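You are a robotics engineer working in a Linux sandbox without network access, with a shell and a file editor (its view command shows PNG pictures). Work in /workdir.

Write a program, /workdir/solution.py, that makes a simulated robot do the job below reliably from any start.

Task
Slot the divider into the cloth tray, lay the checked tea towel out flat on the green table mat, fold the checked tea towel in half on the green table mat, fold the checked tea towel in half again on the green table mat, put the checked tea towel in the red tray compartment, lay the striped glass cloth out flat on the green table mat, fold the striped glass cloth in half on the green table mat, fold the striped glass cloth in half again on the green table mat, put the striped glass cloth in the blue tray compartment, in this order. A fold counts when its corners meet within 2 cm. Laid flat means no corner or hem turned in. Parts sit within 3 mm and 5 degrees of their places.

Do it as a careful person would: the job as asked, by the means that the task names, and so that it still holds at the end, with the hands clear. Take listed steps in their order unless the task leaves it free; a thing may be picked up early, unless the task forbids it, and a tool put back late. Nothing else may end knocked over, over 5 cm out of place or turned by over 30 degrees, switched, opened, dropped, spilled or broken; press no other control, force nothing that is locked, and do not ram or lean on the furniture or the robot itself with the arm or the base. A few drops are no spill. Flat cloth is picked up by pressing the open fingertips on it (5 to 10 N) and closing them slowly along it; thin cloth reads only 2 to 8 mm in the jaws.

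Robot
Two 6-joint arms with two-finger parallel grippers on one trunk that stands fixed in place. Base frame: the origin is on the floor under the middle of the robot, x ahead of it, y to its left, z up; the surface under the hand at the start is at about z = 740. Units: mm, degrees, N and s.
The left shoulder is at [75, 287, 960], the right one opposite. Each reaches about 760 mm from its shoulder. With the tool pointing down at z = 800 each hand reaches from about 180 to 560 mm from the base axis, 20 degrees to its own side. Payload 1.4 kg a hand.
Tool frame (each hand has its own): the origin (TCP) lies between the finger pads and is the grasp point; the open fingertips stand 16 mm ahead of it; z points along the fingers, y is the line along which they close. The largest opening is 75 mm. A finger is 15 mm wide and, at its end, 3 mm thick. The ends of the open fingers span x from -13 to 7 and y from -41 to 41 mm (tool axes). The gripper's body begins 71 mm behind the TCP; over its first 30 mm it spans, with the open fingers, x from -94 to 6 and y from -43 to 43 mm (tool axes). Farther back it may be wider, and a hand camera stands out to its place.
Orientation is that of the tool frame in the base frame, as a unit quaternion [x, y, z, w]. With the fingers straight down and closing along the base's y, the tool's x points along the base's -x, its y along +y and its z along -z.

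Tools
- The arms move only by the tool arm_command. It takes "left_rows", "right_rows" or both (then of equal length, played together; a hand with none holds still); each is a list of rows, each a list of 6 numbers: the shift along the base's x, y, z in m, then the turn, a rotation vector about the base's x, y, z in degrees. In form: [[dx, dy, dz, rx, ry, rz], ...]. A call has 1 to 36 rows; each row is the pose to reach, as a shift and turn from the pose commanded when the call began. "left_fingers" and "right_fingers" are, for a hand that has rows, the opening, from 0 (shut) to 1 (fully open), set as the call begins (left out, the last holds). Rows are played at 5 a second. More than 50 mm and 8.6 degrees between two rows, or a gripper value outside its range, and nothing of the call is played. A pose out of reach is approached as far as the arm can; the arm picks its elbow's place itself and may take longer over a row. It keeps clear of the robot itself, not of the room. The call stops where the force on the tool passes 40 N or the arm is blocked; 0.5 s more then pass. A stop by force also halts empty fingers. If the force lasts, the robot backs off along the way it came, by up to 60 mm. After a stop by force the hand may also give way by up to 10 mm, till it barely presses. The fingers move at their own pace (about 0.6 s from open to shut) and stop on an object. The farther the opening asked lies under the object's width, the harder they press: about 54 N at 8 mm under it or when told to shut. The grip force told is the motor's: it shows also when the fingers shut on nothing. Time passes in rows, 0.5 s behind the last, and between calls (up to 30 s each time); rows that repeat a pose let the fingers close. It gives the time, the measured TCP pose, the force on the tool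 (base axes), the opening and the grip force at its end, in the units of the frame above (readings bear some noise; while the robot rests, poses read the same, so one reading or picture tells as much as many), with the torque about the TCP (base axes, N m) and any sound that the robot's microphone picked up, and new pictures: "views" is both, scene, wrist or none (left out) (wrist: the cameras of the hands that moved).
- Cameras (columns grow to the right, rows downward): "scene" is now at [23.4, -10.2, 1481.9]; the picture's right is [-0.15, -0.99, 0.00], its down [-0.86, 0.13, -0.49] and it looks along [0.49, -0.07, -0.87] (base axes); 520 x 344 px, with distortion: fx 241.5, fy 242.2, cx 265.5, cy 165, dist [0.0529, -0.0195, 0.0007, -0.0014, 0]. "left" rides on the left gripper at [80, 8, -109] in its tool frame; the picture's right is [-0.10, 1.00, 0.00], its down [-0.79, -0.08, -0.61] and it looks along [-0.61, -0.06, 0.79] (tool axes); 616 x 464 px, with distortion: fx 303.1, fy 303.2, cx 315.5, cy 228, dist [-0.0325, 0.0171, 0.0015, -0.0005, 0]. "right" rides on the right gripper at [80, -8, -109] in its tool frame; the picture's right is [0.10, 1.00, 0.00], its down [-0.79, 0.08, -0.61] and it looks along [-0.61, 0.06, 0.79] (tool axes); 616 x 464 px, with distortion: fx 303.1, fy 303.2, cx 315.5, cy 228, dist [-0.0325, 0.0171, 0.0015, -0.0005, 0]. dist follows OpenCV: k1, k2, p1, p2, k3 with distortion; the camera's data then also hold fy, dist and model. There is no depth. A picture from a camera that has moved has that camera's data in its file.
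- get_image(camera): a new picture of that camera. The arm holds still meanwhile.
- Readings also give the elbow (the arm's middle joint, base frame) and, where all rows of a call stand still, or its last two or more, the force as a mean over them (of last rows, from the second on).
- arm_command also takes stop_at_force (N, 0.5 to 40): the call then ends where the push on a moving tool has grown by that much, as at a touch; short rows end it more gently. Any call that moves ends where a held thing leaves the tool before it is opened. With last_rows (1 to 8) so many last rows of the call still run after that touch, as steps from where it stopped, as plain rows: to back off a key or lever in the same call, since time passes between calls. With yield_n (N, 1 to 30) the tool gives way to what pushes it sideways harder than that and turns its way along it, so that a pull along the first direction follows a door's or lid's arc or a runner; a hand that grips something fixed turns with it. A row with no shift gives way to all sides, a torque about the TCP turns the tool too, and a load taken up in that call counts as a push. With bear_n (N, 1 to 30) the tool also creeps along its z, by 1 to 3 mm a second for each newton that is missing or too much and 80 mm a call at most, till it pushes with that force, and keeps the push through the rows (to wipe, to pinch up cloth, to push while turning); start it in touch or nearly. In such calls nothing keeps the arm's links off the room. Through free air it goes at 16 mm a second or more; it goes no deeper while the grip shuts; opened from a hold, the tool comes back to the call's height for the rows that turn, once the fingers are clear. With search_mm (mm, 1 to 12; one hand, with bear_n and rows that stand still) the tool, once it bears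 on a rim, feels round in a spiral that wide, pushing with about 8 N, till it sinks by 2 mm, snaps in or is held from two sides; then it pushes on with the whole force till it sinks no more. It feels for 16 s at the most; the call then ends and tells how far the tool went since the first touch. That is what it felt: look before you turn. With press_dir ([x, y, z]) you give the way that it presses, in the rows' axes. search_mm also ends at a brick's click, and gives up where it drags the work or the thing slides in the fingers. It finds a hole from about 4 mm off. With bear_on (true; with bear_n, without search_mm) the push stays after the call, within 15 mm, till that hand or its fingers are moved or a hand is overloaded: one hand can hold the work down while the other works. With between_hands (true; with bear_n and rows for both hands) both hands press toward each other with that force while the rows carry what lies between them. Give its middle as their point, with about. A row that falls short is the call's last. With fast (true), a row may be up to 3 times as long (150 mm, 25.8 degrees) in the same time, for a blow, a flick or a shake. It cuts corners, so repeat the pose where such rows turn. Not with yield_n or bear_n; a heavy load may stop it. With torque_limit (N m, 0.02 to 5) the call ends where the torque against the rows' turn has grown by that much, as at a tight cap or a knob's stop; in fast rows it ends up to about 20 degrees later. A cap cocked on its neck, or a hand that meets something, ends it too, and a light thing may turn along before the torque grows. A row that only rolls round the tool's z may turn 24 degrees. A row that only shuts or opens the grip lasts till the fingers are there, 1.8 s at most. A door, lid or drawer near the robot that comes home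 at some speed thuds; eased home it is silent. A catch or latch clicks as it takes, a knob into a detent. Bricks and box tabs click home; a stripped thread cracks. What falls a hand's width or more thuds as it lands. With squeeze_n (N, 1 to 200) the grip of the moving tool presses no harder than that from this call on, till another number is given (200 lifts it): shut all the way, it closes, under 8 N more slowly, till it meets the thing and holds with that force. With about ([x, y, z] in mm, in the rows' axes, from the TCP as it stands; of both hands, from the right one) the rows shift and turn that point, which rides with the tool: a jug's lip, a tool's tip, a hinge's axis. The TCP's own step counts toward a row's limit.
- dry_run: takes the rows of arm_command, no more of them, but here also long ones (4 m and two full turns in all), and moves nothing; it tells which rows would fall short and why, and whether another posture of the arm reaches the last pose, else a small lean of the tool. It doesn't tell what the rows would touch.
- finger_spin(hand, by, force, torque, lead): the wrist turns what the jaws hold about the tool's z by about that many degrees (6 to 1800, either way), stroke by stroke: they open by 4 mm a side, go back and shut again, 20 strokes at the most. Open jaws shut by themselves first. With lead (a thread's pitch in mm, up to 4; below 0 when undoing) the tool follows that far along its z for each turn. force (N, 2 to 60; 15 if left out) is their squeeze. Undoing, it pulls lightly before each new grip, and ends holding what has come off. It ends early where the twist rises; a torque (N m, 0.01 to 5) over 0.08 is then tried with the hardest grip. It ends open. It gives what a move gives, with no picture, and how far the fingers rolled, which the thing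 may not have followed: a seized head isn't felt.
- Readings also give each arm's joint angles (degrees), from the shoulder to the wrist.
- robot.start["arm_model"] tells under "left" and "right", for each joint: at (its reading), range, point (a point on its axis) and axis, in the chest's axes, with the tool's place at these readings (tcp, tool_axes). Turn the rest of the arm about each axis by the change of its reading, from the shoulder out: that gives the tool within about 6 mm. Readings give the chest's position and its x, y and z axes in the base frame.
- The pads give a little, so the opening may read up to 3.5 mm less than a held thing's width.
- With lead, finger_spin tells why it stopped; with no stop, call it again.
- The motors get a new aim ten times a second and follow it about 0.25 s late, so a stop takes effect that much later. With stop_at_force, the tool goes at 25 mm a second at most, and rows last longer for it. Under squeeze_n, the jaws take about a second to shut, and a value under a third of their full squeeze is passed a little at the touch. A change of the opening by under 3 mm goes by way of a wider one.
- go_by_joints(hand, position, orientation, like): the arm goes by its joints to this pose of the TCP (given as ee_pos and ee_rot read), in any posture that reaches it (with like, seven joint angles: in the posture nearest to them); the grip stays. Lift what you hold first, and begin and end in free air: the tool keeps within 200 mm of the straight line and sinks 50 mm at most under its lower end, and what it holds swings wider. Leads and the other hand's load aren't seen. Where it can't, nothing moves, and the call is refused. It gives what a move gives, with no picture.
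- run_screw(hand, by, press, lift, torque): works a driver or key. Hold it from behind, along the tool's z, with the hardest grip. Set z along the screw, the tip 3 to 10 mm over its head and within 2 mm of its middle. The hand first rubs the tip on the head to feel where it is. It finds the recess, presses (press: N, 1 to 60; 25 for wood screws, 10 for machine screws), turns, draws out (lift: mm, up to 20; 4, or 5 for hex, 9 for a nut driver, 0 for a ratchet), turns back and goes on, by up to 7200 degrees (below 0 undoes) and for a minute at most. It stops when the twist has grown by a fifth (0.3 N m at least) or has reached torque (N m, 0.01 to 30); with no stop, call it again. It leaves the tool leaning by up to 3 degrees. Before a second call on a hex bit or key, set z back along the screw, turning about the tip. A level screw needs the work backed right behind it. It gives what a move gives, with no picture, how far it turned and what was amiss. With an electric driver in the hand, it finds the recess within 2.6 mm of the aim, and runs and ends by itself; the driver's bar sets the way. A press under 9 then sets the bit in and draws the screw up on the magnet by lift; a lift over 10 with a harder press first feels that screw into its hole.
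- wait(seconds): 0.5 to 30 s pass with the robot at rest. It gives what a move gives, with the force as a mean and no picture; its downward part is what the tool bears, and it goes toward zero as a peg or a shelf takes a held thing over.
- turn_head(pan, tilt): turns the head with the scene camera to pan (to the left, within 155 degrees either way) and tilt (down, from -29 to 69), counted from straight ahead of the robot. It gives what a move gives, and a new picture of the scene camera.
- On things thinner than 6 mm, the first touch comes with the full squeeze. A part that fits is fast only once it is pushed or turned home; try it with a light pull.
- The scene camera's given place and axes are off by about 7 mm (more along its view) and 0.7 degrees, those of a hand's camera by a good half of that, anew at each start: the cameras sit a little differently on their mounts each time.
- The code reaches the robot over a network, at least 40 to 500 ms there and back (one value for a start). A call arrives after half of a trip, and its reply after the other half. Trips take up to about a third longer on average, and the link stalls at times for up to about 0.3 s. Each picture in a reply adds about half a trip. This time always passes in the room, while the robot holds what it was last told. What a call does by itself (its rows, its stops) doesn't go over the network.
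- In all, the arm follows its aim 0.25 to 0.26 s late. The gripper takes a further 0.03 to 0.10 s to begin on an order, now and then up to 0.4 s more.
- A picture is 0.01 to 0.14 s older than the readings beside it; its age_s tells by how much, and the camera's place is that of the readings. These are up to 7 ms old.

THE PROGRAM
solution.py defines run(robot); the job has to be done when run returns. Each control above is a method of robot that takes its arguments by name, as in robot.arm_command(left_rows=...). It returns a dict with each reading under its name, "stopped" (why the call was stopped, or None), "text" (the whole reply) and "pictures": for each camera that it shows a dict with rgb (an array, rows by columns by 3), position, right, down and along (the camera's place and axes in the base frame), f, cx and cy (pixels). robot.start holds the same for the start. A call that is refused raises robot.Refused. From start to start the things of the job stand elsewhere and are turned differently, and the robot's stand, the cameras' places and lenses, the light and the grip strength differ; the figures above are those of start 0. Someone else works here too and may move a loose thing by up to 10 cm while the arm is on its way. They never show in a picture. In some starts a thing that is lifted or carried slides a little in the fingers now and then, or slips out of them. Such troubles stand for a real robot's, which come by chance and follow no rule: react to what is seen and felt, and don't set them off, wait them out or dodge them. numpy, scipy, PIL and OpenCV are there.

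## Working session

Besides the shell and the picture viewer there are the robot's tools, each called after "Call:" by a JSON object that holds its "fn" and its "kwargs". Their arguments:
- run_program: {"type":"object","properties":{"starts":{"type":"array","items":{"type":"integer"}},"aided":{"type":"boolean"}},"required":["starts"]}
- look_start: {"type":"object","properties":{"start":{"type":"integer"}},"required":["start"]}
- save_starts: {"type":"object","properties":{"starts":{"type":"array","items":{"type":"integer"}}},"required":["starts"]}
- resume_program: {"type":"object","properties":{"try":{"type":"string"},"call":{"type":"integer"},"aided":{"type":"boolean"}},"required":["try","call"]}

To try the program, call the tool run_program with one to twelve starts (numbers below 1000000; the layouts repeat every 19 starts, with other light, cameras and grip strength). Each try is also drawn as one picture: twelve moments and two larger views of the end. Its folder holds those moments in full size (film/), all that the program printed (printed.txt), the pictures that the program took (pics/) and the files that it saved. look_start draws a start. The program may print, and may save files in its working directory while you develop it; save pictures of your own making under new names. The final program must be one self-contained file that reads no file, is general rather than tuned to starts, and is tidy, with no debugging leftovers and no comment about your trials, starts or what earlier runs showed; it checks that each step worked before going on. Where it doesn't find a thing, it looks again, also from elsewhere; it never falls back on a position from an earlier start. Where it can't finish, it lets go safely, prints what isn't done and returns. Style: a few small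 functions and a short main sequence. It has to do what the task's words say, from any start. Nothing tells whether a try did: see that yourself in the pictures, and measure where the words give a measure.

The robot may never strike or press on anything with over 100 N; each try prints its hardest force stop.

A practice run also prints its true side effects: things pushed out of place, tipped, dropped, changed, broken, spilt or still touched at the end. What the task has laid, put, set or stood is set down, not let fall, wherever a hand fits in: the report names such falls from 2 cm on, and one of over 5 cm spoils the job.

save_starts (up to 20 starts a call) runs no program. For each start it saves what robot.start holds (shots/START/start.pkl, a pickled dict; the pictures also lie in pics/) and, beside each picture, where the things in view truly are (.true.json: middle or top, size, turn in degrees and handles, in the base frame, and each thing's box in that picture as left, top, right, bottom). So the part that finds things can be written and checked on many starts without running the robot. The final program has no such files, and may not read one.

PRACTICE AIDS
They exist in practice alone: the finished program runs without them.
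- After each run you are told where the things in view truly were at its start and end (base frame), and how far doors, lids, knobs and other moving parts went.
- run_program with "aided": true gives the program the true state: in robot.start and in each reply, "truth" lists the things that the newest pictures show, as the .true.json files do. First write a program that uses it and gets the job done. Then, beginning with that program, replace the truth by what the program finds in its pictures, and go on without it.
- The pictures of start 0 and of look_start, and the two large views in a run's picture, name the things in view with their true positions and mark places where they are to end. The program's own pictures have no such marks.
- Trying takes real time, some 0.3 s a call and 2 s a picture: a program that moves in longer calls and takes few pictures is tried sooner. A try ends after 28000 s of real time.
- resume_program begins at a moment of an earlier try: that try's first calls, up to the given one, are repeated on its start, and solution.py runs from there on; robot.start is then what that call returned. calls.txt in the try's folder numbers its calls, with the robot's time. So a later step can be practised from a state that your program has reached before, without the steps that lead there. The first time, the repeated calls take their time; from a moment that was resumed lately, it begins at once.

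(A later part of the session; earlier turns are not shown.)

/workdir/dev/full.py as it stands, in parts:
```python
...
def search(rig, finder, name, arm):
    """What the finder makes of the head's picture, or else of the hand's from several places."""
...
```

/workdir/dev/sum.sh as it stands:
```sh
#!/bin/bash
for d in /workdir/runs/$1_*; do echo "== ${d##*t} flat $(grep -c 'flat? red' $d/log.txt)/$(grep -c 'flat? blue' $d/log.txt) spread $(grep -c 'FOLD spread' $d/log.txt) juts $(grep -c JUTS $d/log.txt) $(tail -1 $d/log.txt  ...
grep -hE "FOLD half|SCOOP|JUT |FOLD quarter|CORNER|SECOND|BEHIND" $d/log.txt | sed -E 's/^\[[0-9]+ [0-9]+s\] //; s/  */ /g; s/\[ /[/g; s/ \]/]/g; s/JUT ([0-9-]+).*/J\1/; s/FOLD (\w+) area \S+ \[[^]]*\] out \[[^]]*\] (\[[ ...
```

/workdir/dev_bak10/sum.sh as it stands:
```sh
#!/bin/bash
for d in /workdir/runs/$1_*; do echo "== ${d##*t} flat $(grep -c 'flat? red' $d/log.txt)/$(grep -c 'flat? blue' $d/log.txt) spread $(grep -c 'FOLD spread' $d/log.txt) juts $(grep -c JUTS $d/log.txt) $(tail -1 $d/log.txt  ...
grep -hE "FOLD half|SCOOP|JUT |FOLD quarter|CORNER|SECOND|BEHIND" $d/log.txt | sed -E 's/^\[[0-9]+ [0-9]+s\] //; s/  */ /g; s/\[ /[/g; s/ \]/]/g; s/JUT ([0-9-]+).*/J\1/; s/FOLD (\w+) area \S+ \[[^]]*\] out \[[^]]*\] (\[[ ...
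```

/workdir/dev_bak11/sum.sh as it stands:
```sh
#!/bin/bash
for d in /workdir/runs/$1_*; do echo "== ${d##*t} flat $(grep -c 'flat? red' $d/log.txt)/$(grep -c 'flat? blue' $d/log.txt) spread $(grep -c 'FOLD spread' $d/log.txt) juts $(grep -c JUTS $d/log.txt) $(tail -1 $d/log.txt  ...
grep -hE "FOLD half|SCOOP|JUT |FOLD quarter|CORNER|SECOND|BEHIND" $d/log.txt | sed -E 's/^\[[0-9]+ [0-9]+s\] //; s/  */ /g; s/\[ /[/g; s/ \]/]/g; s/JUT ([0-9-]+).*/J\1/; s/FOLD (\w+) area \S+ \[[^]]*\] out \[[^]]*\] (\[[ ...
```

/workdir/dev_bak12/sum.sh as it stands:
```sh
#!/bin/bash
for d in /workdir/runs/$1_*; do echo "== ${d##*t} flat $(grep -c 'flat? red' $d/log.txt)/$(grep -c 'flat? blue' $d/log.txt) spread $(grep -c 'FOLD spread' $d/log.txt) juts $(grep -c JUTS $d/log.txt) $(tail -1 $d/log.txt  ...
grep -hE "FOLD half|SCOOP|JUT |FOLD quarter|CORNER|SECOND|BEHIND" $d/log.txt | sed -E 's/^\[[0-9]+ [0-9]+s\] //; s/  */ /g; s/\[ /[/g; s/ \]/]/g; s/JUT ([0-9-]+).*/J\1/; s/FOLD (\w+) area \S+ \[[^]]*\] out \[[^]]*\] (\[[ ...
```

```bash
cd /workdir && dev/sum.sh 091 2>&1 | cut -c1-200 | head -150
```

```text
== 290 flat 5/3 spread 1 juts 9 
J17 J23 [1.7, 2.1] C[10 -15] C[5 -8] half [295 195 303 205] 0 J25 J21 [3.0, 2.8] B0.0 C[5 7] C[9 9] quarter [191 155 202 152] 5 
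J23 J23 [2.0, 2.2] C[11 -12] C[10 -2] half [276 140 278 140] 0 J20 J20 [2.5, 2.5] B0.0 C[-0 -4] C[5 12] quarter [133 143 144 143] 3 

[70 96s] MISHAP insert_divider the divider's end rests on the rim
[385 692s] CRASH  781, in succeeds
    if time.time()-s._d.t0>getattr(s._d,'cap',1e9): raise TimeoutError('cap')
TimeoutError: cap
== 291 flat 7/3 spread 0 juts 11 
J20 J19 [1.5, 2.0] C[15 -17] C[18 -9] half [308 200 292 205] 3 J24 J21 [2.6, 2.5] B0.0 C[3 -12] C[-7 -4] quarter [192 150 215 153] -0 
J20 J17 [1.4, 1.8] C[18 -0] C[5 3] half [289 146 278 144] -0 J23 J23 [2.1, 2.6] B0.0 C[2 -5] C[5 2] 

[367 670s] CRASH ze_n=200)
    if time.time()-s._d.t0>getattr(s._d,'cap',1e9): raise TimeoutError('cap')
TimeoutError: cap
== 292 flat 5/3 spread 0 juts 11 
J22 J20 [2.0, 1.7] C[1 13] C[16 29] half [290 199 307 205] 5 J24 J22 [2.4, 2.5] B0.0 C[9 -15] C[0 -2] quarter [194 156 202 154] -2 
J22 J21 [1.7, 1.9] C[8 -6] C[8 8] half [290 145 282 147] -2 J24 J22 [2.4, 2.3] B0.0 C[0 -6] C[0 -0] quarter [142 140 140 144] 0 

[349 673s] CRASH ile "solution.py", line 1377, in fold_twice
    if time.time()-s._d.t0>getattr(s._d,'cap',1e9): raise TimeoutError('cap')
TimeoutError: cap
== 293 flat 5/3 spread 1 juts 10 [375 669s
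J24 J17 [2.2, 1.7] C[-2 8] C[6 14] half [289 190 299 198] 3 J22 J22 [2.7, 2.5] B0.0 C[3 -11] C[-4 -0] quarter [213 144 200 143] -0 
J22 J21 [1.6, 2.0] C[10 -11] C[-1 -2] half [277 138 285 137] -2 J21 J19 [2.5, 2.5] B0.0 C[-3 2] C[4 15] quarter [143 135 149 148] 5 

== 294 flat 4/4 spread 0 juts 11 
J21 J22 [1.9, 2.1] C[10 -24] C[2 -13] half [305 197 294 208] 1 J22 J24 [2.4, 2.7] B0.0 C[7 -3] C[2 6] quarter [188 156 209 155] 0 
J17 J21 [1.6, 1.6] C[7 -5] C[2 -4] half [281 140 294 139] 0 

[70 107s] MISHAP insert_divider the divider's end rests on the rim
[88 142s] MISHAP insert_divider the divider's end rests on the rim
[106 177s] MISHAP insert_divider the divider's end rests on the rim
[385 754s] CRASH on.py", line 1275, in attempt
    if time.time()-s._d.t0>getattr(s._d,'cap',1e9): raise TimeoutError('cap')
TimeoutError: cap
== 295 flat 7/3 spread 1 juts 11 
J24 J18 [1.8, 1.7] C[2 20] C[23 25] half [296 193 305 211] 4 J27 J19 [2.6, 2.4] B0.0 C[10 -4] C[7 -3] quarter [200 152 194 146] 1 
J24 J20 [2.0, 2.1] C[15 -6] C[-6 -6] half [281 136 278 140] -0 J23 J21 [2.4, 2.5] B0.0 C[-5 -5] C[-4 3] quarter [135 138 152 144] 2 

[377 705s] CRASH rig, {arm: (spot + opening / 2 * outward, tilted(opening))}, opening, 7)
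    if time.time()-s._d.t0>getattr(s._d,'cap',1e9): raise TimeoutError('cap')
TimeoutError: cap
== 296 flat 5/3 spread 1 juts 12 
J19 J19 [2.3, 2.0] C[-6 4] C[10 6] half [288 200 302 207] 3 J26 J17 [2.7, 2.4] B0.0 C[10 2] C[4 1] quarter [212 150 194 150] 3 
J22 J22 [2.0, 1.9] C[10 -15] C[-8 -7] half [270 140 287 140] -0 J25 J25 [2.0, 2.3] B0.0 C[-0 -7] C[-3 -0] quarter [136 141 142 140] -0 

[399 665s] CRASH Traceback (most recent call last):
    if time.time()-s._d.t0>getattr(s._d,'cap',1e9): raise TimeoutError('cap')
TimeoutError: cap
== 297 flat 6/3 spread 1 juts 10 
J18 J22 [1.9, 2.0] C[-6 -7] C[4 2] half [299 188 310 205] 2 J26 J19 [2.4, 2.4] B0.0 C[13 -7] C[3 7] quarter [205 161 190 156] 1 
J20 J19 [1.6, 1.4] C[15 -5] C[9 6] half [289 142 282 132] -1 J23 J18 [2.4, 2.4] B0.0 C[5 1] C[0 9] quarter [140 132 145 141] 1 

[374 679s] CRASH *arguments)
    if time.time()-s._d.t0>getattr(s._d,'cap',1e9): raise TimeoutError('cap')
TimeoutError: cap
== 298 flat 4/3 spread 1 juts 11 
J21 J23 [1.7, 2.2] C[-2 5] C[16 12] half [291 200 305 199] 6 J24 J23 [2.5, 2.9] B0.0 C[11 -8] C[1 5] quarter [196 160 210 148] 1 
J23 J21 [1.9, 1.6] C[11 -12] C[-6 -6] half [285 137 278 139] -1 J23 J21 [2.2, 2.4] B0.0 C[-10 6] C[2 11] quarter [137 141 144 149] 10 

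[371 627s] CRASH ^^^^^^^^^^^^^^^^^^^^^^^^^^
    if time.time()-s._d.t0>getattr(s._d,'cap',1e9): raise TimeoutError('cap')
TimeoutError: cap
== 299 flat 4/3 spread 0 juts 11 [388 622s
J23 J23 [1.9, 2.3] C[-5 1] C[10 5] half [303 196 302 204] 3 J24 J21 [2.3, 2.6] B0.0 C[6 -6] C[8 -2] quarter [196 158 209 142] 1 
J24 J21 [1.9, 1.7] C[14 -4] C[6 9] half [280 148 276 141] -0 J22 J22 [2.0, 2.3] B0.0 C[2 -3] C[4 6] quarter [154 144 146 155] 5 

[70 83s] MISHAP insert_divider the divider's end rests on the rim
== 300 flat 6/3 spread 0 juts 9 
J20 J22 [1.9, 2.1] C[-10 -5] C[-3 4] half [294 197 308 201] 2 J24 J23 [2.4, 2.7] B0.0 C[16 -6] C[7 6] quarter [203 150 194 159] 4 
J24 J18 [1.8, 1.7] C[14 -11] C[-3 -1] half [270 134 278 142] 0 J20 J22 [2.2, 2.6] B0.0 C[-3 -4] C[6 9] quarter [138 128 148 144] 5 

[363 668s] CRASH nts)
    if time.time()-s._d.t0>getattr(s._d,'cap',1e9): raise TimeoutError('cap')
TimeoutError: cap
== 301 flat 5/3 spread 1 juts 12 
J19 J18 [1.9, 1.8] C[2 -2] C[14 7] half [305 197 295 203] 5 J27 J18 [2.7, 2.2] B0.0 C[4 -8] C[-9 2] quarter [202 149 208 148] 2 
J23 J21 [2.0, 1.9] C[6 -10] C[-3 -5] half [268 134 278 140] 0 J22 J22 [2.7, 2.1] B0.0 C[-7 -6] C[-2 8] quarter [142 131 153 152] 6 

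[248 419s] MISHAP draw_in the fingers catch only some of the layers
[393 674s] CRASH ^^^^^^^^^^^^^^^^^^^^^^^^^^^^^^^^^^^^^^^^^^^^^^^^^^^^^^^^^^^^^
    if time.time()-s._d.t0>getattr(s._d,'cap',1e9): raise TimeoutError('cap')
TimeoutError: cap
```

```bash
cd /workdir && python3 dev/sheet.py 091 hcl:0:.9 hcr:0:.9 corner:0:.9 pcorner:0:.9 hcl:1:.9 hcr:1:.9 corner:1:.9 pcorner:1:.9
```

```text
(no output)
```

View /workdir/v.png

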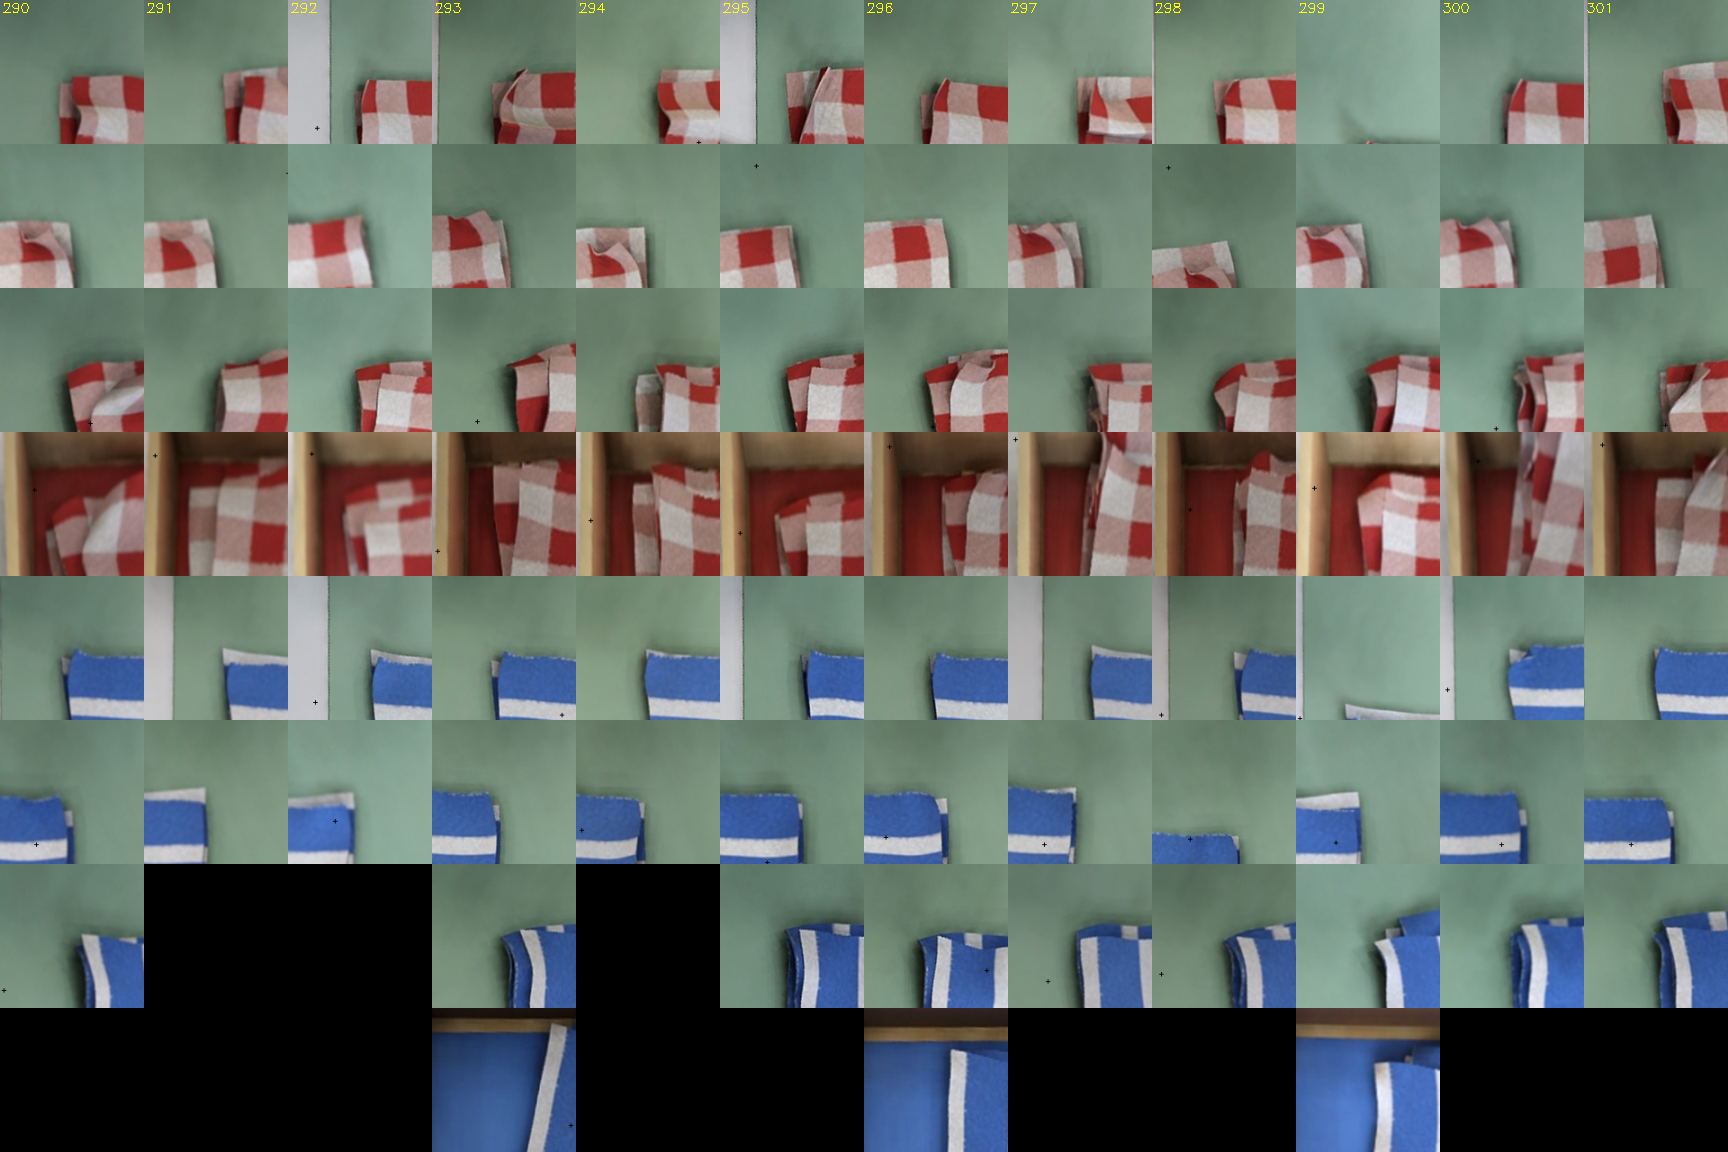

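```bash
cd /workdir && cat dev/sheet.py dev/pick.py; sed -n 1,200p dev/dbg.py | cut -c1-220; ls runs/091_start290 | head -80 | tr '\n' ' '
```

```text
import cv2,glob,numpy as np,re,sys
# sheet.py RUN  name[:scale[:crop]] ... : one column per start, rows = (name x cloth)
run=sys.argv[1]; cols=[]
ds=sorted(glob.glob(f'/workdir/runs/{run}_*'))
def tag(d):
    m=re.search(r'TAG (\S+)',open(d+'/log.txt').read()); return m[1] if m else ''
ds.sort(key=tag)
for d in ds:
    col=[]
    for spec in sys.argv[2:]:
        name,k,sc,*crop=spec.split(':'); fs=sorted(glob.glob(d+f'/x_*_{name}.png')); k=int(k)
        if not -len(fs)<=k<len(fs): col.append(None); continue
        a=cv2.imread(fs[k])
        if crop: x0,y0,x1,y1=map(int,crop[0].split(',')); a=a[y0:y1,x0:x1]
        col.append(cv2.resize(a,None,fx=float(sc),fy=float(sc),interpolation=cv2.INTER_AREA if float(sc)<1 else cv2.INTER_CUBIC))
    if any(c is not None for c in col): cols.append((d,col))
H=[max([c[i].shape[0] for _,c in cols if c[i] is not None]+[1]) for i in range(len(cols[0][1]))]; W=max(i.shape[1] for _,c in cols for i in c if i is not None)
out=[]
for d,c in cols:
    im=np.vstack([np.zeros((h,W,3),np.uint8) if i is None else np.pad(i,((0,h-i.shape[0]),(0,W-i.shape[1]),(0,0))) for i,h in zip(c,H)])
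    cv2.putText(im,d.split('start')[-1]+' '+tag(d),(2,12),0,.45,(0,255,255),1); out.append(im)
per=max(1,2000//W); per=-(-len(out)//-(-len(out)//per))
while len(out)%per: out.append(out[0]*0)
cv2.imwrite('/workdir/v.png',np.vstack([np.hstack(out[i:i+per]) for i in range(0,len(out),per)]))
import cv2,glob,numpy as np,sys
# pick.py RUN start:name:k,name:k ... one row per argument
rows=[]
for a in sys.argv[2:]:
    s,*specs=a.split(',');d=glob.glob(f'/workdir/runs/{sys.argv[1]}_start{s}')[0]; ims=[]
    for sp in specs:
        n,k,*sc=sp.split(':'); im=cv2.imread(sorted(glob.glob(d+f'/x_*_{n}.png'))[int(k)])
        if sc: im=cv2.resize(im,None,fx=float(sc[0]),fy=float(sc[0]),interpolation=cv2.INTER_CUBIC)
        ims.append(im)
    H=max(i.shape[0] for i in ims); r=np.hstack([np.pad(i,((0,H-i.shape[0]),(0,2),(0,0))) for i in ims]).copy(); cv2.putText(r,s,(2,12),0,.45,(0,255,255),1); rows.append(r)
W=max(r.shape[1] for r in rows); cv2.imwrite('/workdir/v.png',np.vstack([np.pad(r,((0,2),(0,W-r.shape[1]),(0,0))) for r in rows]))
import pickle, sys, os, time, cv2, numpy as np
np.set_printoptions(precision=1,suppress=True,linewidth=200)
class Proxy:
    def __init__(s,robot,d): s._r=robot; s._d=d; s.start=robot.start; s.Refused=robot.Refused
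    def __getattr__(s,n):
        f=getattr(s._r,n)
        def g(**k):
            s._d.n+=1
            if time.time()-s._d.t0>getattr(s._d,'cap',1e9): raise TimeoutError('cap')
            r=f(**k)
            if 't' in r: s._d.t=r['t']
            if r.get('truth'): s._d.truth.update({t['name']:t for t in r['truth']})
            return r
        return g
class Dbg:
    def __init__(s): s.n=0; s.t=0; s.truth={}; s.f=None; s.t0=time.time(); s.k=0
    def wrap(s,robot):
        s.f=open('log.txt','w'); s.truth.update({t['name']:t for t in robot.start.get('truth',[])}); return Proxy(robot,s)
    def say(s,*a):
        print(f'[{s.n} {s.t:.0f}s]',*[np.round(x,2) if isinstance(x,float) else x for x in a],file=s.f or sys.stdout,flush=True)
    def keep(s,name,o):
        if s.f: pickle.dump(o,open(f'k_{name}.pkl','wb'))
    def img(s,name,rgb):
        if s.f: cv2.imwrite(f'x_{s.n:03d}_{name}.png',np.ascontiguousarray(rgb[...,::-1]))
        else: s.last=rgb
    def moved(s,rig,arms,reply):
        k=2
        while sys._getframe(k).f_code.co_name in('move','carry','go','<lambda>'): k+=1
        who=sys._getframe(k).f_code.co_name
        if who in('grip','park','jump'): who=sys._getframe(k+1).f_code.co_name+'.'+who
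        s.say('  .',who,*[f"|{a.side[0]} {a.pose[0]} e{a.pose[0]-a.aim[0]} Fz{a.force[2]:.0f} w{a.width} t{np.degrees(a.pose[1][2,1]):.1f}" for a in arms],reply['stopped'] or '')
        extra=[l for l in reply['text'].split('\n') if not l.startswith(('left_','right_','chest','head','t:','stops so')) and 'joints allow' not in l]
        if extra: s.say('    !',extra)
    def view(s,rig,name,view):
        if not s.f: return
        pickle.dump(dict(view.__dict__,truth=dict(s.truth),mat=rig.mat),open(f'v_{s.n:03d}_{name}.pkl','wb')); s.img(name,view.rgb)
        c=[f"{n[:7]} {np.array(t['corners']).astype(int).tolist()} top {t['top_z']}" for n,t in s.truth.items() if 'corners' in t and n[:7] in getattr(s,'watch','checked striped')]
        if c: s.say('  pic',name,*c)
    def gaps(s,dye):
        t=s.truth.get({'red':'checked tea towel','blue':'striped glass cloth'}[dye])
        if not t: return ''
        c=np.array(t['corners'])[:,:2]; d=np.linalg.norm(c[:,None]-c,axis=2)
        pr=min((((0,1),(2,3)),((0,3),(1,2))),key=lambda p:d[p[0]]+d[p[1]])
        return f"TRUE pairs {[(c[a]-c[b]).astype(int).tolist() for a,b in pr]} all {d.max():.0f} top {t['top_z']} c {c.astype(int).tolist()}"
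    def box(s,view,rays,corners):
        im=np.ascontiguousarray(view.rgb.copy())
        for i in range(8):
            for j in (1,2,4):
                if not i&j: cv2.polylines(im,[np.round(view.pixels(np.linspace(corners[i],corners[i+j],12))*16).astype(np.int32)],False,(0,255,255),1,cv2.LINE_8,4)
        for u,v in view.pixels(view.place+100*rays@view.axes.T).round().astype(int): im[v%im.shape[0],u%im.shape[1]]=(255,0,255)
        s.img('box',im)
    def mark(s,rig,name,**more):
        rig.take(rig.robot.wait(seconds=.5))
        st=dict(arms=[dict(a.__dict__) for a in rig.arms],rig={k:v for k,v in rig.__dict__.items() if k not in('robot','arms','left','right')},n=s.n,more=more,t=s.t)
        pickle.dump(st,open(f'm_{name}.pkl','wb')); s.say('MARK',name,'call',s.n,f'real {time.time()-s.t0:.0f}')
    def resume(s,robot,G,run,name):
        st=pickle.load(open(f'/workdir/runs/{run}/m_{name}.pkl','rb'))
        rig=G['Rig'].__new__(G['Rig']); rig.robot=s.wrap(robot); rig.__dict__.update(st['rig']); s.n=st['n']; s.t=st['t']
        s.say('resume',robot.start.get('t'),st['t'],robot.start.get('left_ee_pos'),st['arms'][0]['reading'][0],robot.start.get('right_ee_pos'),st['arms'][1]['reading'][0])
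        rig.arms=tuple(G['Arm'].__new__(G['Arm']) for _ in range(2))
        for a,d in zip(rig.arms,st['arms']): a.push=0.; a.adrift=False; a.__dict__.update(d)
        rig.left,rig.right=rig.arms; s.more=st['more']
        return rig
DBG=Dbg()
def topview(view,z=741,res=1.5,box=(250,880,-300,450)):
    X,Y=np.meshgrid(np.arange(box[1],box[0],-res),np.arange(box[3],box[2],-res),indexing='ij')
    uv=view.pixels(np.c_[X.ravel(),Y.ravel(),np.full(X.size,z)]).reshape(*X.shape,2).astype(np.float32)
    im=cv2.remap(view.rgb,uv[...,0],uv[...,1],cv2.INTER_CUBIC)
    for x in range(300,box[1],100):
        for y in range(-600,box[3],100):
            u,v=int((box[3]-y)/res),int((box[1]-x)/res); cv2.drawMarker(im,(u,v),(0,0,0),0,5)
    return im
Dbg.top=lambda s,view,name='top',**k: s.img(name,topview(view,**k))
Dbg.shot=lambda s,rig,arm=None: rig.look(arm)
def variant(n,tag):
    for k in range(1000):
        try: os.close(os.open(f'/workdir/dev/lock/{tag}_{k}',os.O_CREAT|os.O_EXCL)); return k%n
        except FileExistsError: pass
Dbg.variant=lambda s,n,tag: variant(n,tag)
Dbg.hook=lambda s,*a: None

def wtops(s,rig,name,c,rx=190,ry=150,res=1.):
    ims=[]
    for a in rig.arms:
        v=rig.look(a); im=topview(v,z=743,res=res,box=(int(c[0])-rx,int(c[0])+rx,int(c[1])-ry,int(c[1])+ry))
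        for b in rig.arms:
            p=b.pose[0]+b.pose[1]@np.array([7,0,16.]); cv2.drawMarker(im,(int((int(c[1])+ry-p[1])/res),int((int(c[0])+rx-p[0])/res)),(255,255,0),1,9)
        ims.append(im)
    s.img(name,np.hstack(ims))
Dbg.wtops=wtops
Dbg.o=[1,1,0,0]; Dbg.yaw1=-10
calls.txt film film.png log.txt m_cal.pkl m_flatblue.pkl m_flatred.pkl m_halfblue.pkl m_halfred.pkl m_hturnedblue.pkl m_hturnedred.pkl m_quarterblue.pkl m_quarterred.pkl m_turnedred.pkl pics printed.txt solution.py v_054_right.pkl v_057_scene.pkl v_058_scene.pkl v_060_right.pkl v_062_right.pkl v_068_right.pkl v_075_scene.pkl v_076_scene.pkl v_078_right.pkl v_080_right.pkl v_086_right.pkl v_094_right.pkl v_098_right.pkl v_101_scene.pkl v_110_scene.pkl v_117_scene.pkl v_124_scene.pkl v_131_scene.pkl v_139_scene.pkl v_140_scene.pkl v_148_scene.pkl v_149_scene.pkl v_156_scene.pkl v_164_left.pkl v_165_right.pkl v_170_left.pkl v_171_right.pkl v_178_scene.pkl v_180_left.pkl v_183_right.pkl v_192_scene.pkl v_193_scene.pkl v_201_scene.pkl v_209_left.pkl v_210_right.pkl v_214_scene.pkl v_216_left.pkl v_217_right.pkl v_224_scene.pkl v_226_left.pkl v_228_left.pkl v_232_scene.pkl v_239_scene.pkl v_256_right.pkl v_258_right.pkl v_260_scene.pkl v_262_scene.pkl v_269_scene.pkl v_276_scene.pkl v_284_scene.pkl v_292_left.pkl v_293_right.pkl v_298_left.pkl v_299_right.pkl v_306_scene.pkl v_308_left.pkl v_311_right.pkl v_322_scene.pkl v_323_scene.pkl v_331_scene.pkl v_338_scene.pkl v_346_left.pkl v_347_right.pkl 
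```

```bash
cd /workdir && cat > dev/big.py <<'EOF'
import sys,glob,re,cv2,numpy as np
run=sys.argv[1]; sc=float(sys.argv[2]); names=sys.argv[3:]
dirs=sorted(glob.glob(f'runs/{run}_start*'))
rows=[]
for nm in names:
    n,k=nm.split(':'); k=int(k); ims=[]
    for d in dirs:
        fs=sorted([f for f in glob.glob(d+'/*.png')+glob.glob(d+'/*.jpg') if re.search(r'[_/]'+n+r'\.(png|jpg)$',f)])
        im=cv2.imread(fs[k]) if len(fs)>k else np.zeros((160,160,3),np.uint8)
        im=cv2.resize(im,(int(160*sc),int(160*sc)),interpolation=cv2.INTER_CUBIC)
        cv2.putText(im,d[-3:]+n,(2,14),0,.5,(0,255,255),1)
        cv2.line(im,(5,25),(5+int(40*sc),25),(0,255,255),1)
        ims.append(im)
    while len(ims)<12: ims.append(ims[0]*0)
    rows.append(ims)
out=np.vstack([np.hstack(r[:6]) for r in rows]+[np.hstack(r[6:12]) for r in rows])
cv2.imwrite('v.png',out)
EOF
python3 dev/big.py 091 1.9 hcr:0 corner:0 pcorner:0
```

```text
(no output)
```

View /workdir/v.png

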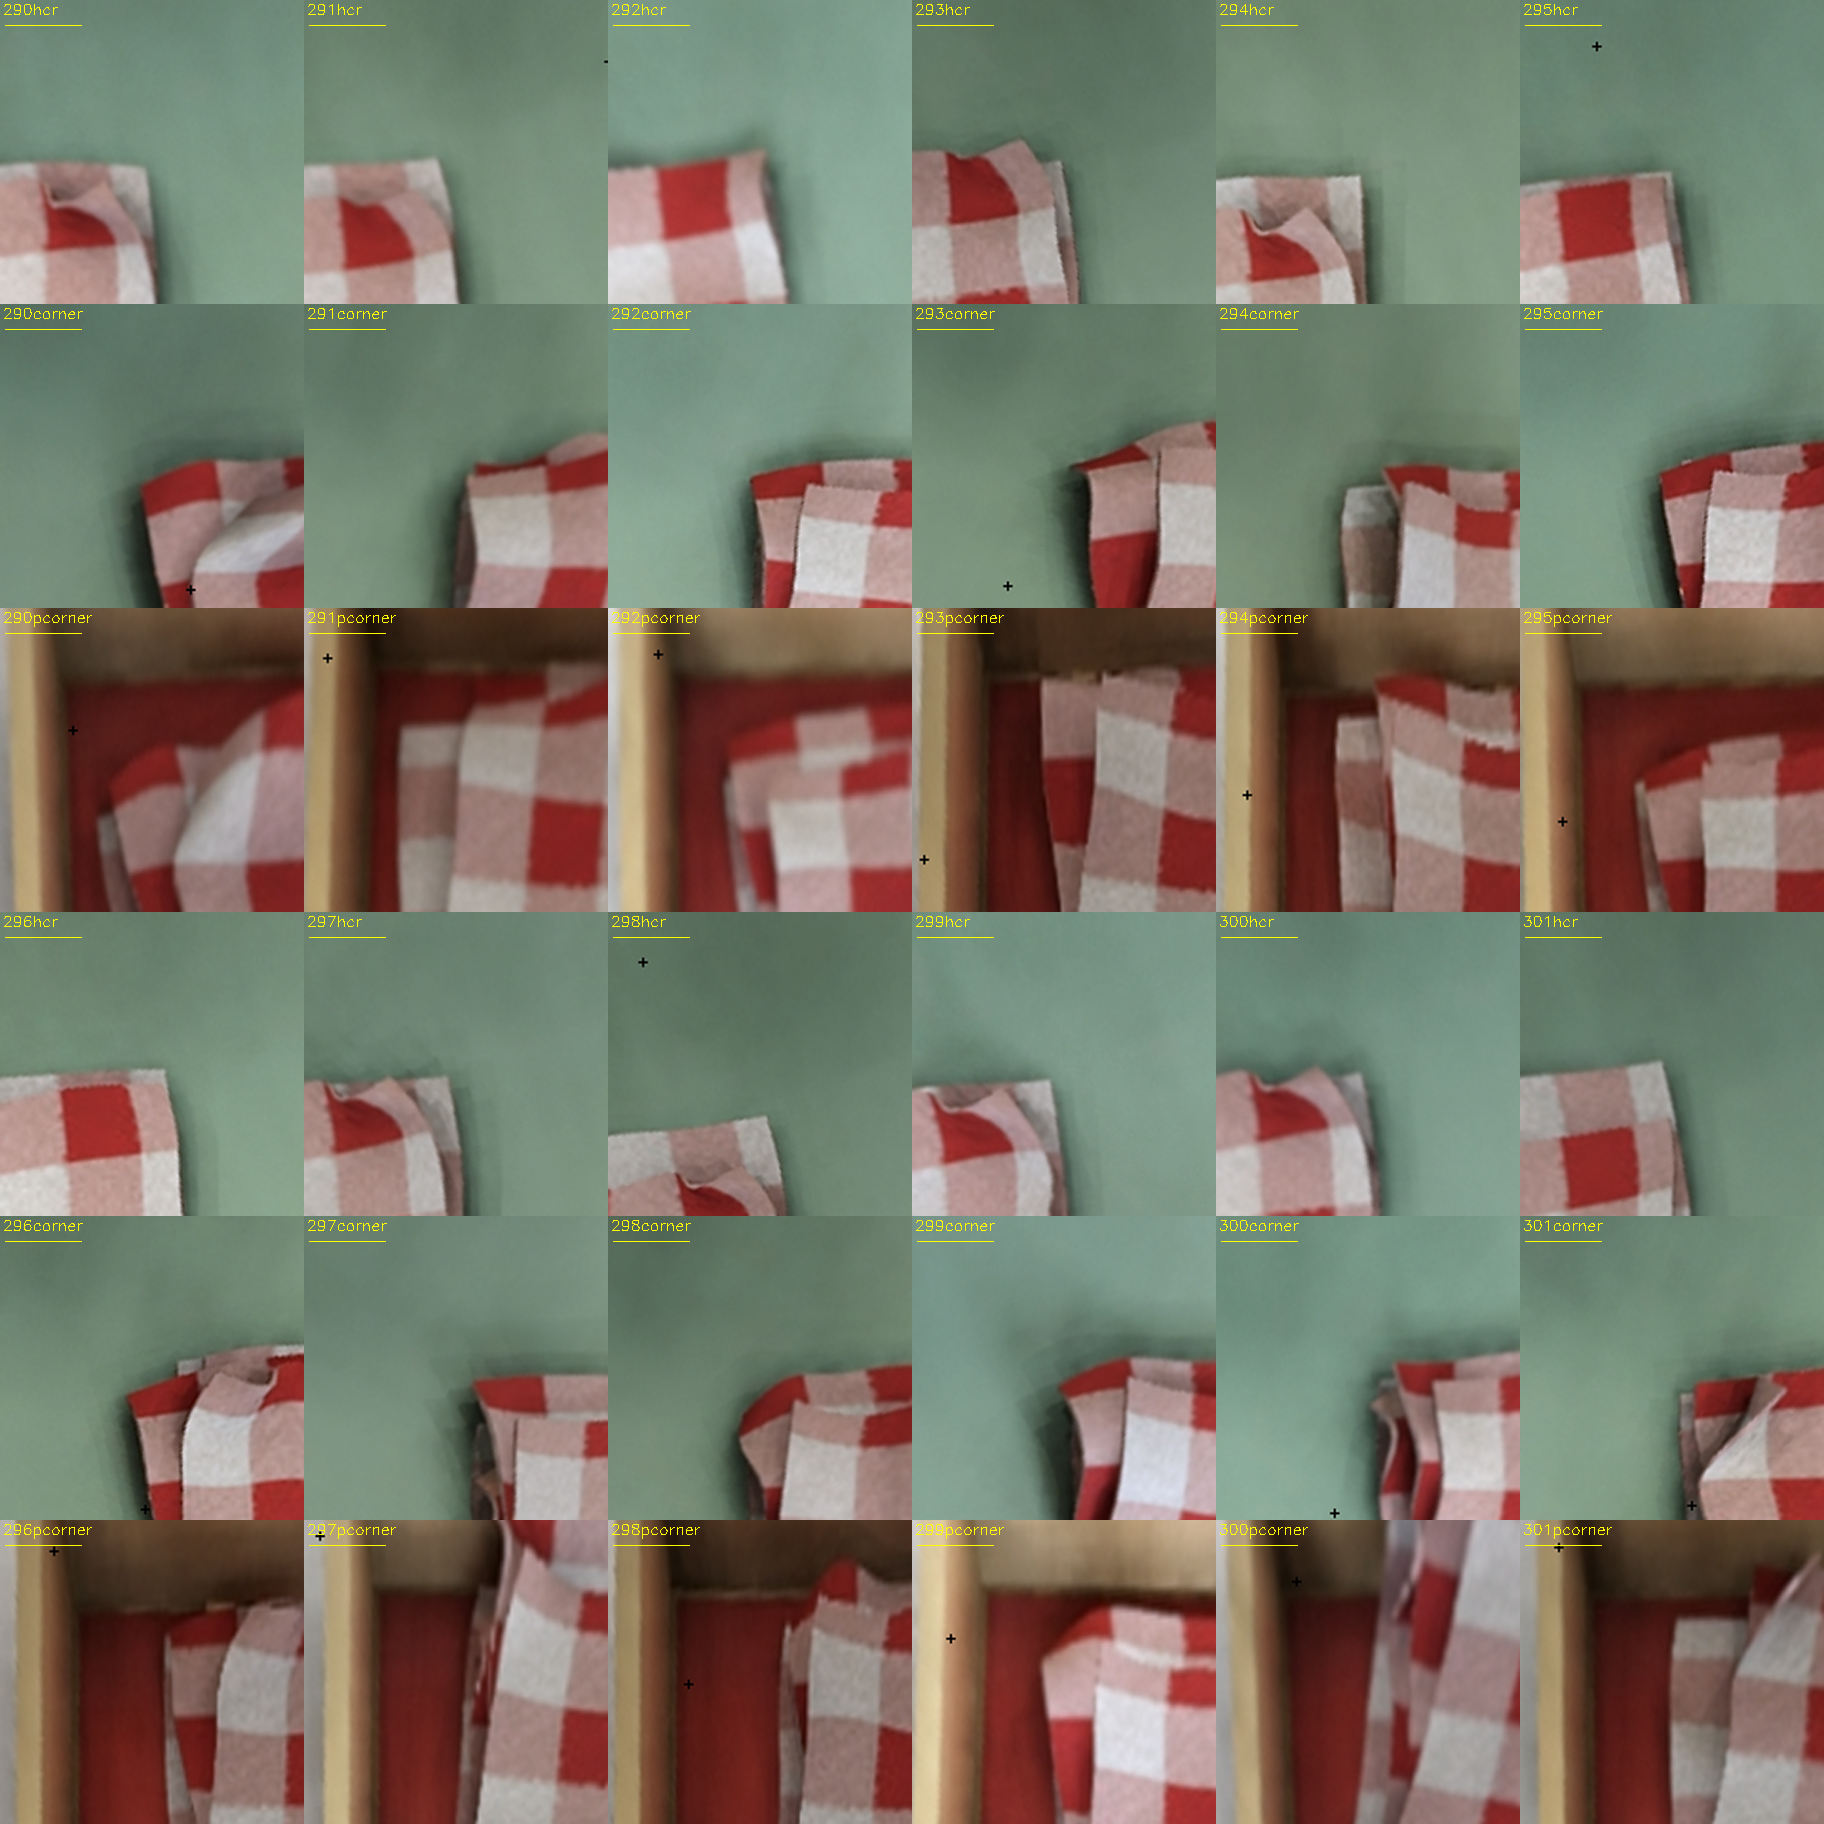

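```bash
cd /workdir && cat dev/exp.py | cut -c1-240; cat dev/e46.py; cat dev/build.py; sed -n 120,234p dev/p2_divider.py; python3 dev/sheet.py 091 put:0:.5 quarter:0:.5
```

```text
import dbg
SIZES={'red':(300,400),'blue':(280,280)}
def cu_pose(arm,xy,d,lo=-20):
    for lean in range(lo,60,4):
        ax=facing(arm.bearing(xy),lean); cam=ax@arm.mount[1]
        place=at(xy,MAT_Z)-cam@unit([0,-0.26,1])*d-ax@arm.mount[0]
        if arm.reaches(place,ax): break
    return place,ax
def over(rig,xy,name,arm=None,r=135,d=340,res=1.):
    arm=arm or rig.right
    rig.play({arm:[raised(arm.aim,40),cu_pose(arm,xy,d)]},hold=2,fingers={arm:75},speed=240)
    rx,ry=np.broadcast_to(r,2)
    DBG.top(rig.look(arm),name,res=res,z=745,box=(int(xy[0])-rx,int(xy[0])+rx,int(xy[1])-ry,int(xy[1])+ry))
def begin(robot):
    rig=Rig(DBG.wrap(robot)); DBG.watch=''
    rig.park(wide=True); find_mat(rig)
    for a in rig.arms: calibrate(rig,a); rig.park(wide=True)
    DBG.mark(rig,'cal'); return rig
def guarded(f):
    def g(robot):
        try: f(robot)
        except Exception:
            import traceback; DBG.say('CRASH',traceback.format_exc()[-900:])
    return g
def crop(rig,name,box=(170,50,380,230)):
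    v=rig.look(); DBG.img(name,cv2.resize(v.rgb[box[1]:box[3],box[0]:box[2]],None,fx=1.6,fy=1.6,interpolation=cv2.INTER_CUBIC))
def report(name,shape,size):
    c,short=shape.fit(size); out=(np.abs((shape.border-c.mean(0))@np.array([towards(yaw_of(c)),towards(yaw_of(c)+90)]).T)-np.divide(size,2)).max(0)
    DBG.say('FOLD',name,f'area {shape.area/np.prod(size):.2f}',short.max(1),'out',out,sides_of(shape.corners),c.mean(0),yaw_of(c)); return c
def both(rig,name):
    DBG.img(name,np.hstack([rig.look(a).rgb[0:400,130:500] for a in rig.arms]))
def corner_cu(rig,xy,name,L=None):
    L=L or rig.left; rig.play({L:[raised(L.aim,40),cu_pose(L,xy,200,-22)]},hold=2,fingers={L:75},speed=240)
    DBG.top(rig.look(L),name,res=.5,z=744,box=(int(xy[0])-45,int(xy[0])+35,int(xy[1])-40,int(xy[1])+40))
def all3(rig,name):
    ims=[rig.look(a).rgb for a in rig.arms]; v=rig.look(); h=cv2.resize(v.rgb[30:250,130:380],None,fx=464/220,fy=464/220,interpolation=cv2.INTER_CUBIC)
    DBG.img(name,np.hstack(ims+[h[:464]]))
def folded(rig,colour,shape,size):
    n='half' if size[1]>240 else 'quarter'
    q=report(n,shape,size)
    if n=='half':
        corner_cu(rig,shape.corners[1],'hcl'); rig.park(); corner_cu(rig,shape.corners[0],'hcr',rig.right)
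    else: over(rig,q.mean(0),'quarter',rig.left); corner_cu(rig,shape.corners[1],'corner')
    rig.park(); DBG.mark(rig,n+colour)
def turned(rig,colour,shape,size):
    n='turned' if size[1]>240 else 'hturned'; report(n,shape,size); DBG.top(rig.look(),n,res=1.6,box=(280,740,-230,200)); DBG.mark(rig,n+colour)
def corner(plan,mask,guess,c):
    im=plan.rgb.copy(); im[mask^ndi.binary_erosion(mask)]=(0,255,255)
    for p,col in ((guess,(0,0,0)),(c,(255,255,0))):
        if p is not None: cv2.drawMarker(im,tuple(int(v) for v in ((p-plan.origin)/plan.step)[::-1]),col,0,7)
    DBG.img('target',im[::-1,::-1])
DBG.turned=turned; DBG.corner=corner; DBG.spoke=.7; DBG.o=[6,0]
def back(robot):
    import glob,pickle
    def cost(f):
        st=pickle.load(open(f,'rb'))
        return abs(st['t']*.984-robot.start['t'])/3+sum(np.abs(a['reading'][0]-robot.start[a['side']+'_ee_pos']).sum() for a in st['arms'])
    f=min(glob.glob('/workdir/runs/04[7-9]*/m_*.pkl')+glob.glob('/workdir/runs/0[5-9]*/m_*.pkl')+glob.glob('/workdir/runs/1*/m_*.pkl'),key=cost)
    run,name=f.split('/')[-2],f.split('/')[-1][2:-4]
    rig=DBG.resume(robot,globals(),run,name); DBG.say('FROM',run,name,cost(f)); print(run,name); DBG.watch=''; return rig,name
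def fresh(rig,robot):
    for a in rig.arms: a.read(robot.start); a.told,a.aim,a.push,a.adrift=a.reading,a.pose,0.,True
DBG.folded=folded; DBG.over=over; DBG.both=both; DBG.all3=all3; DBG.watch=''; DBG.crop=crop
DBG.sc=[]; DBG.pics=(1,3)
def scooped(rig,spots):
    k=len(DBG.sc); DBG.sc.append(np.vstack([rig.look(x).rgb[70:270,205:425] for x in spots]) if k in DBG.pics else None)
    out=[]
    for x in spots:
        p,ax=x.pose; t=p+ax@TIP-ax[:,1]*np.sign(ax[2,1])*x.width/2; out.append(np.r_[t[:2]-spots[x],t[2]-741,x.width])
    DBG.say('SP',*out)
    if k==6: DBG.img('scoop',np.hstack([i for i in DBG.sc if i is not None])); DBG.sc=[]
def landed(rig):
    DBG.say('LAND',*[f'{x.pose[0]-x.aim[0]} {x.width}' for x in rig.arms])
    DBG.img('landed',np.hstack([rig.look(x).rgb[70:270,205:425] for x in rig.arms]))
DBG.scooped=scooped; DBG.landed=landed

def spreaded(rig,colour,shape,size):
    report('spread',shape,size); DBG.top(rig.look(),'spread',res=1.6,box=(280,740,-230,200))
def put(rig,place,yaw,colour):
    over(rig,place,'put'); xy=place+62*towards(yaw)+(92 if colour=='red' else 65)*towards(yaw+90); R=rig.right
    rig.play({R:[raised(R.aim,10),cu_pose(R,xy,240,-22)]},hold=2,speed=240)
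    DBG.top(rig.look(R),'pcorner',res=.5,z=750,box=(int(xy[0])-45,int(xy[0])+35,int(xy[1])-40,int(xy[1])+40))
DBG.spreaded=spreaded; DBG.put=put

def slid(rig,shape):
    corner_cu(rig,shape.corners[1],'scorner',rig.right); rig.park()
DBG.slid=slid

def side(rig,xy,k):
    L=rig.left
    if k==0:
        DBG.sd=[]; c=xy+[55,95]; b=heading(c-L.points[0,:2])
        for lean in range(-20,70,4):
            ax=facing(b,lean); cam=ax@L.mount[1]
            place=at(c,MAT_Z)-cam@unit([0,-0.3,1])*260-ax@L.mount[0]
            if L.reaches(place,ax): break
        rig.play({L:[(place,ax)]},hold=2,fingers={L:75},speed=240)
    v=rig.look(L); c=xy+[20,50]
    DBG.sd.append(dbg.topview(v,748,.9,(int(c[0])-108,int(c[0])+108,int(c[1])-153,int(c[1])+90)))
    if k==2: DBG.img('side',np.hstack(DBG.sd))
DBG.side=side
exec(open('/workdir/dev/exp.py').read())
DBG.cap=2250; DBG.pics=(3,)
run=guarded(run)
import sys,glob,re
parts=sorted(glob.glob('/workdir/dev/p[0-9]_*.py'))
if sys.argv[1]=='final':
    s='\n\n'.join(open(p).read() for p in parts)
    s=''.join(l for l in s.splitlines(True) if '#DBG' not in l)
    open('/workdir/solution.py','w').write(s)
else:
    s='\n\n'.join(open(p).read() for p in parts)
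    s="import sys; sys.path.insert(0,'/workdir/dev')\nfrom dbg import DBG\n"+s
    open('/workdir/dev/full.py','w').write(s)
    if sys.argv[1]!='lib':
        if sys.argv[1]!='dev': s+='\n\n'+open(sys.argv[1]).read()
        open('/workdir/solution.py','w').write(s)
def inverse(pose):
    return -pose[1].T @ pose[0], pose[1].T


def raised(pose, height):
    return pose[0] + height * UP, pose[1]


def near_divider(rig, tray, divider):
    """Brings the hand up to the standing divider; gives its pose as seen from there, or None."""
    arm = rig.right
    for back, height in ((35, 60), (18, 36)):
        if divider:
            rig.play({arm: [joined(divider, (HOLD[0] + [-back, 0, height], HOLD[1]))]}, hold=2, fingers={arm: 34}, squeeze_n=200)
            divider = fit_divider(rig.look(arm), divider, [8, 8, 0, 0, 0, 3], tray)
    return divider


def grip_divider(rig, divider):
    arm, hold = rig.right, joined(divider, HOLD)
    if rig.play({arm: [raised(hold, 30)]}, fingers={arm: 34}) or rig.play({arm: [hold]}, speed=60, hold=1):
        return False
    rig.grip({arm: 0}, rows=3)
    return 9 < arm.width < 17


def slot_pose(tray, along=0.0, across=0.0, lift=0.0, tilt=0.0, swing=0.0):
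    """A pose of the divider, counted from its seat at the lower corner of the end by the mat."""
    seat, corner = tray[1] @ turn([0, 0, -90]), DIVIDER * [0.5, 0, 0.5]
    axes = seat @ turn([0, 0, swing]) @ turn([0, -tilt, 0])
    return tray[0] + seat @ [along - corner[0], across, lift] + axes @ corner, axes


def slot_state(tray, pose):
    """The five numbers of slot_pose for a pose of the divider."""
    place, axes = joined(inverse(slot_pose(tray)), pose)
    corner = DIVIDER * [0.5, 0, 0.5]
    return np.r_[place + corner - axes @ corner, np.degrees(np.arcsin(axes[2, 0])), heading(axes[:, 0])]


def wiggle(start, end, swing, rows=18):
    """Slot states from start to end, with a swing about them that dies away."""
    return [np.add(start, np.subtract(end, start) * min(1, 1.3 * k / rows)) + np.multiply(swing, np.sin(k * 1.05) * min(1, (rows - k) / 6))
            for k in range(1, rows + 1)]


def insert_divider(rig, tray, short):
    """Lowers one end of the held divider so far short of the wall, draws it into its slot and lowers the other end."""
    arm, held, rim = rig.right, inverse(HOLD), RIM_Z - FLOOR_Z

    def go(states, **options):
        rig.move({arm: [joined(slot_pose(tray, *state), inverse(held)) for state in states]}, **options)
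        DBG.say("slot", np.array(states[-1], float), slot_state(tray, joined(arm.pose, held)))  #DBG
        if arm.width < 9:
            raise Mishap("the divider has left the fingers")
        return slot_state(tray, joined(arm.pose, held))

    rig.move({arm: [raised(arm.aim, max(5.0, RIM_Z + 90 - arm.aim[0][2]))]}, speed=80)
    go([(14, 32, rim + 14, 6, 0)], speed=120, hold=2)
    view = rig.look(arm)
    held = joined(inverse(arm.pose), fit_divider(view, joined(arm.pose, held), [6, 1, 1, 0, 0, 0.5]) or joined(arm.pose, held))
    tray = fit_tray(view, tray, divider=joined(arm.pose, held)) or tray
    DBG.say("held", joined(HOLD, held)[0], turn_vector(joined(HOLD, held)[1]))  #DBG
    go([(short, 0, rim + 12, 6, 0)], speed=60)
    if go(wiggle((short, 0, rim + 4, 6, 0), (short, 0, 20, 6, 0), (0, 4, 0, 0, 0)))[2] > 21.5:
        raise Mishap("the divider's end rests on the rim")
    for start, end, width in ((short, -8, short / 5), (5, -5, 5), (6, -5, 9)):
        if go(wiggle((start, 0, 20, 6, 0), (end, 0, 20, 6, 0), (0, width, 0, 0, 0), 12 if end < -5 else 18))[0] < 2.5:
            break
    if go(wiggle((-7, 0, 20, 6, 0), (-7, 0, 14, 0, 0), (0, 0, 0, 0, 1.5)))[3] > 3:
        go(wiggle((-9, 0, 14, 0, 0), (-9, 0, 14, 0, 0), (0, 0, 0, 0, 3)))
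    _, _, lift, tilt, _ = go([(0, 0, -7, 0, 0)], speed=30, hold=2)
    rig.look(arm)  #DBG
    if lift > 16 or tilt > 1.6:
        raise Mishap("the divider does not go down")


def divider_in_slot(rig, tray):
    """The pose of the divider where it sits or leans in its slot, or None; and whether it is fully down."""
    arm = rig.right
    rig.play({arm: [(at(tray[0][:2] - [40, 0], 880), facing(0, 12))]}, hold=2)
    view = rig.look(arm)
    seat = slot_pose(fit_tray(view, tray, divider=slot_pose(tray)) or tray)
    seen = fit_divider(view, seat, [0, 0, 5, 0, 3, 0])
    return seen, seen is not None and -9 < seen[0][2] - seat[0][2] < 2 and abs(seen[1][2, 0]) < 0.025


def succeeds(step, *arguments):
    try:
        step(*arguments)
    except Mishap as mishap:
        print(f"{step.__name__}: {mishap}")
        DBG.say("MISHAP", step.__name__, mishap)  #DBG
        return False
    return True


def slot_divider(rig):
    arm, leaning = rig.right, None
    for short in (9, 15, 12, 20, 9, 15):
        tray = search(rig, lambda view: spot_tray(view, rig.mat_yaw), "tray", arm)
        if not leaning:
            stand = near_divider(rig, tray, search(rig, lambda view: spot_divider(view, tray), "divider", arm))
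        taken = stand and grip_divider(rig, leaning or stand)
        if taken and not succeeds(insert_divider, rig, tray, short) and arm.width > 9:
            rig.play({arm: [raised(arm.aim, RIM_Z + 85 - arm.aim[0][2]), raised(joined(stand, HOLD), 80), raised(joined(stand, HOLD), -2)]},
                     speed=80, hold=2)
            taken = False
        rig.grip({arm: 34})
        rig.play({arm: [raised(arm.aim, 60)]})
        leaning, seated = divider_in_slot(rig, tray) if taken else (None, False)
        rig.park(wide=True)
        if seated:
            return
    raise Trouble("the divider would not go into its slot")
```

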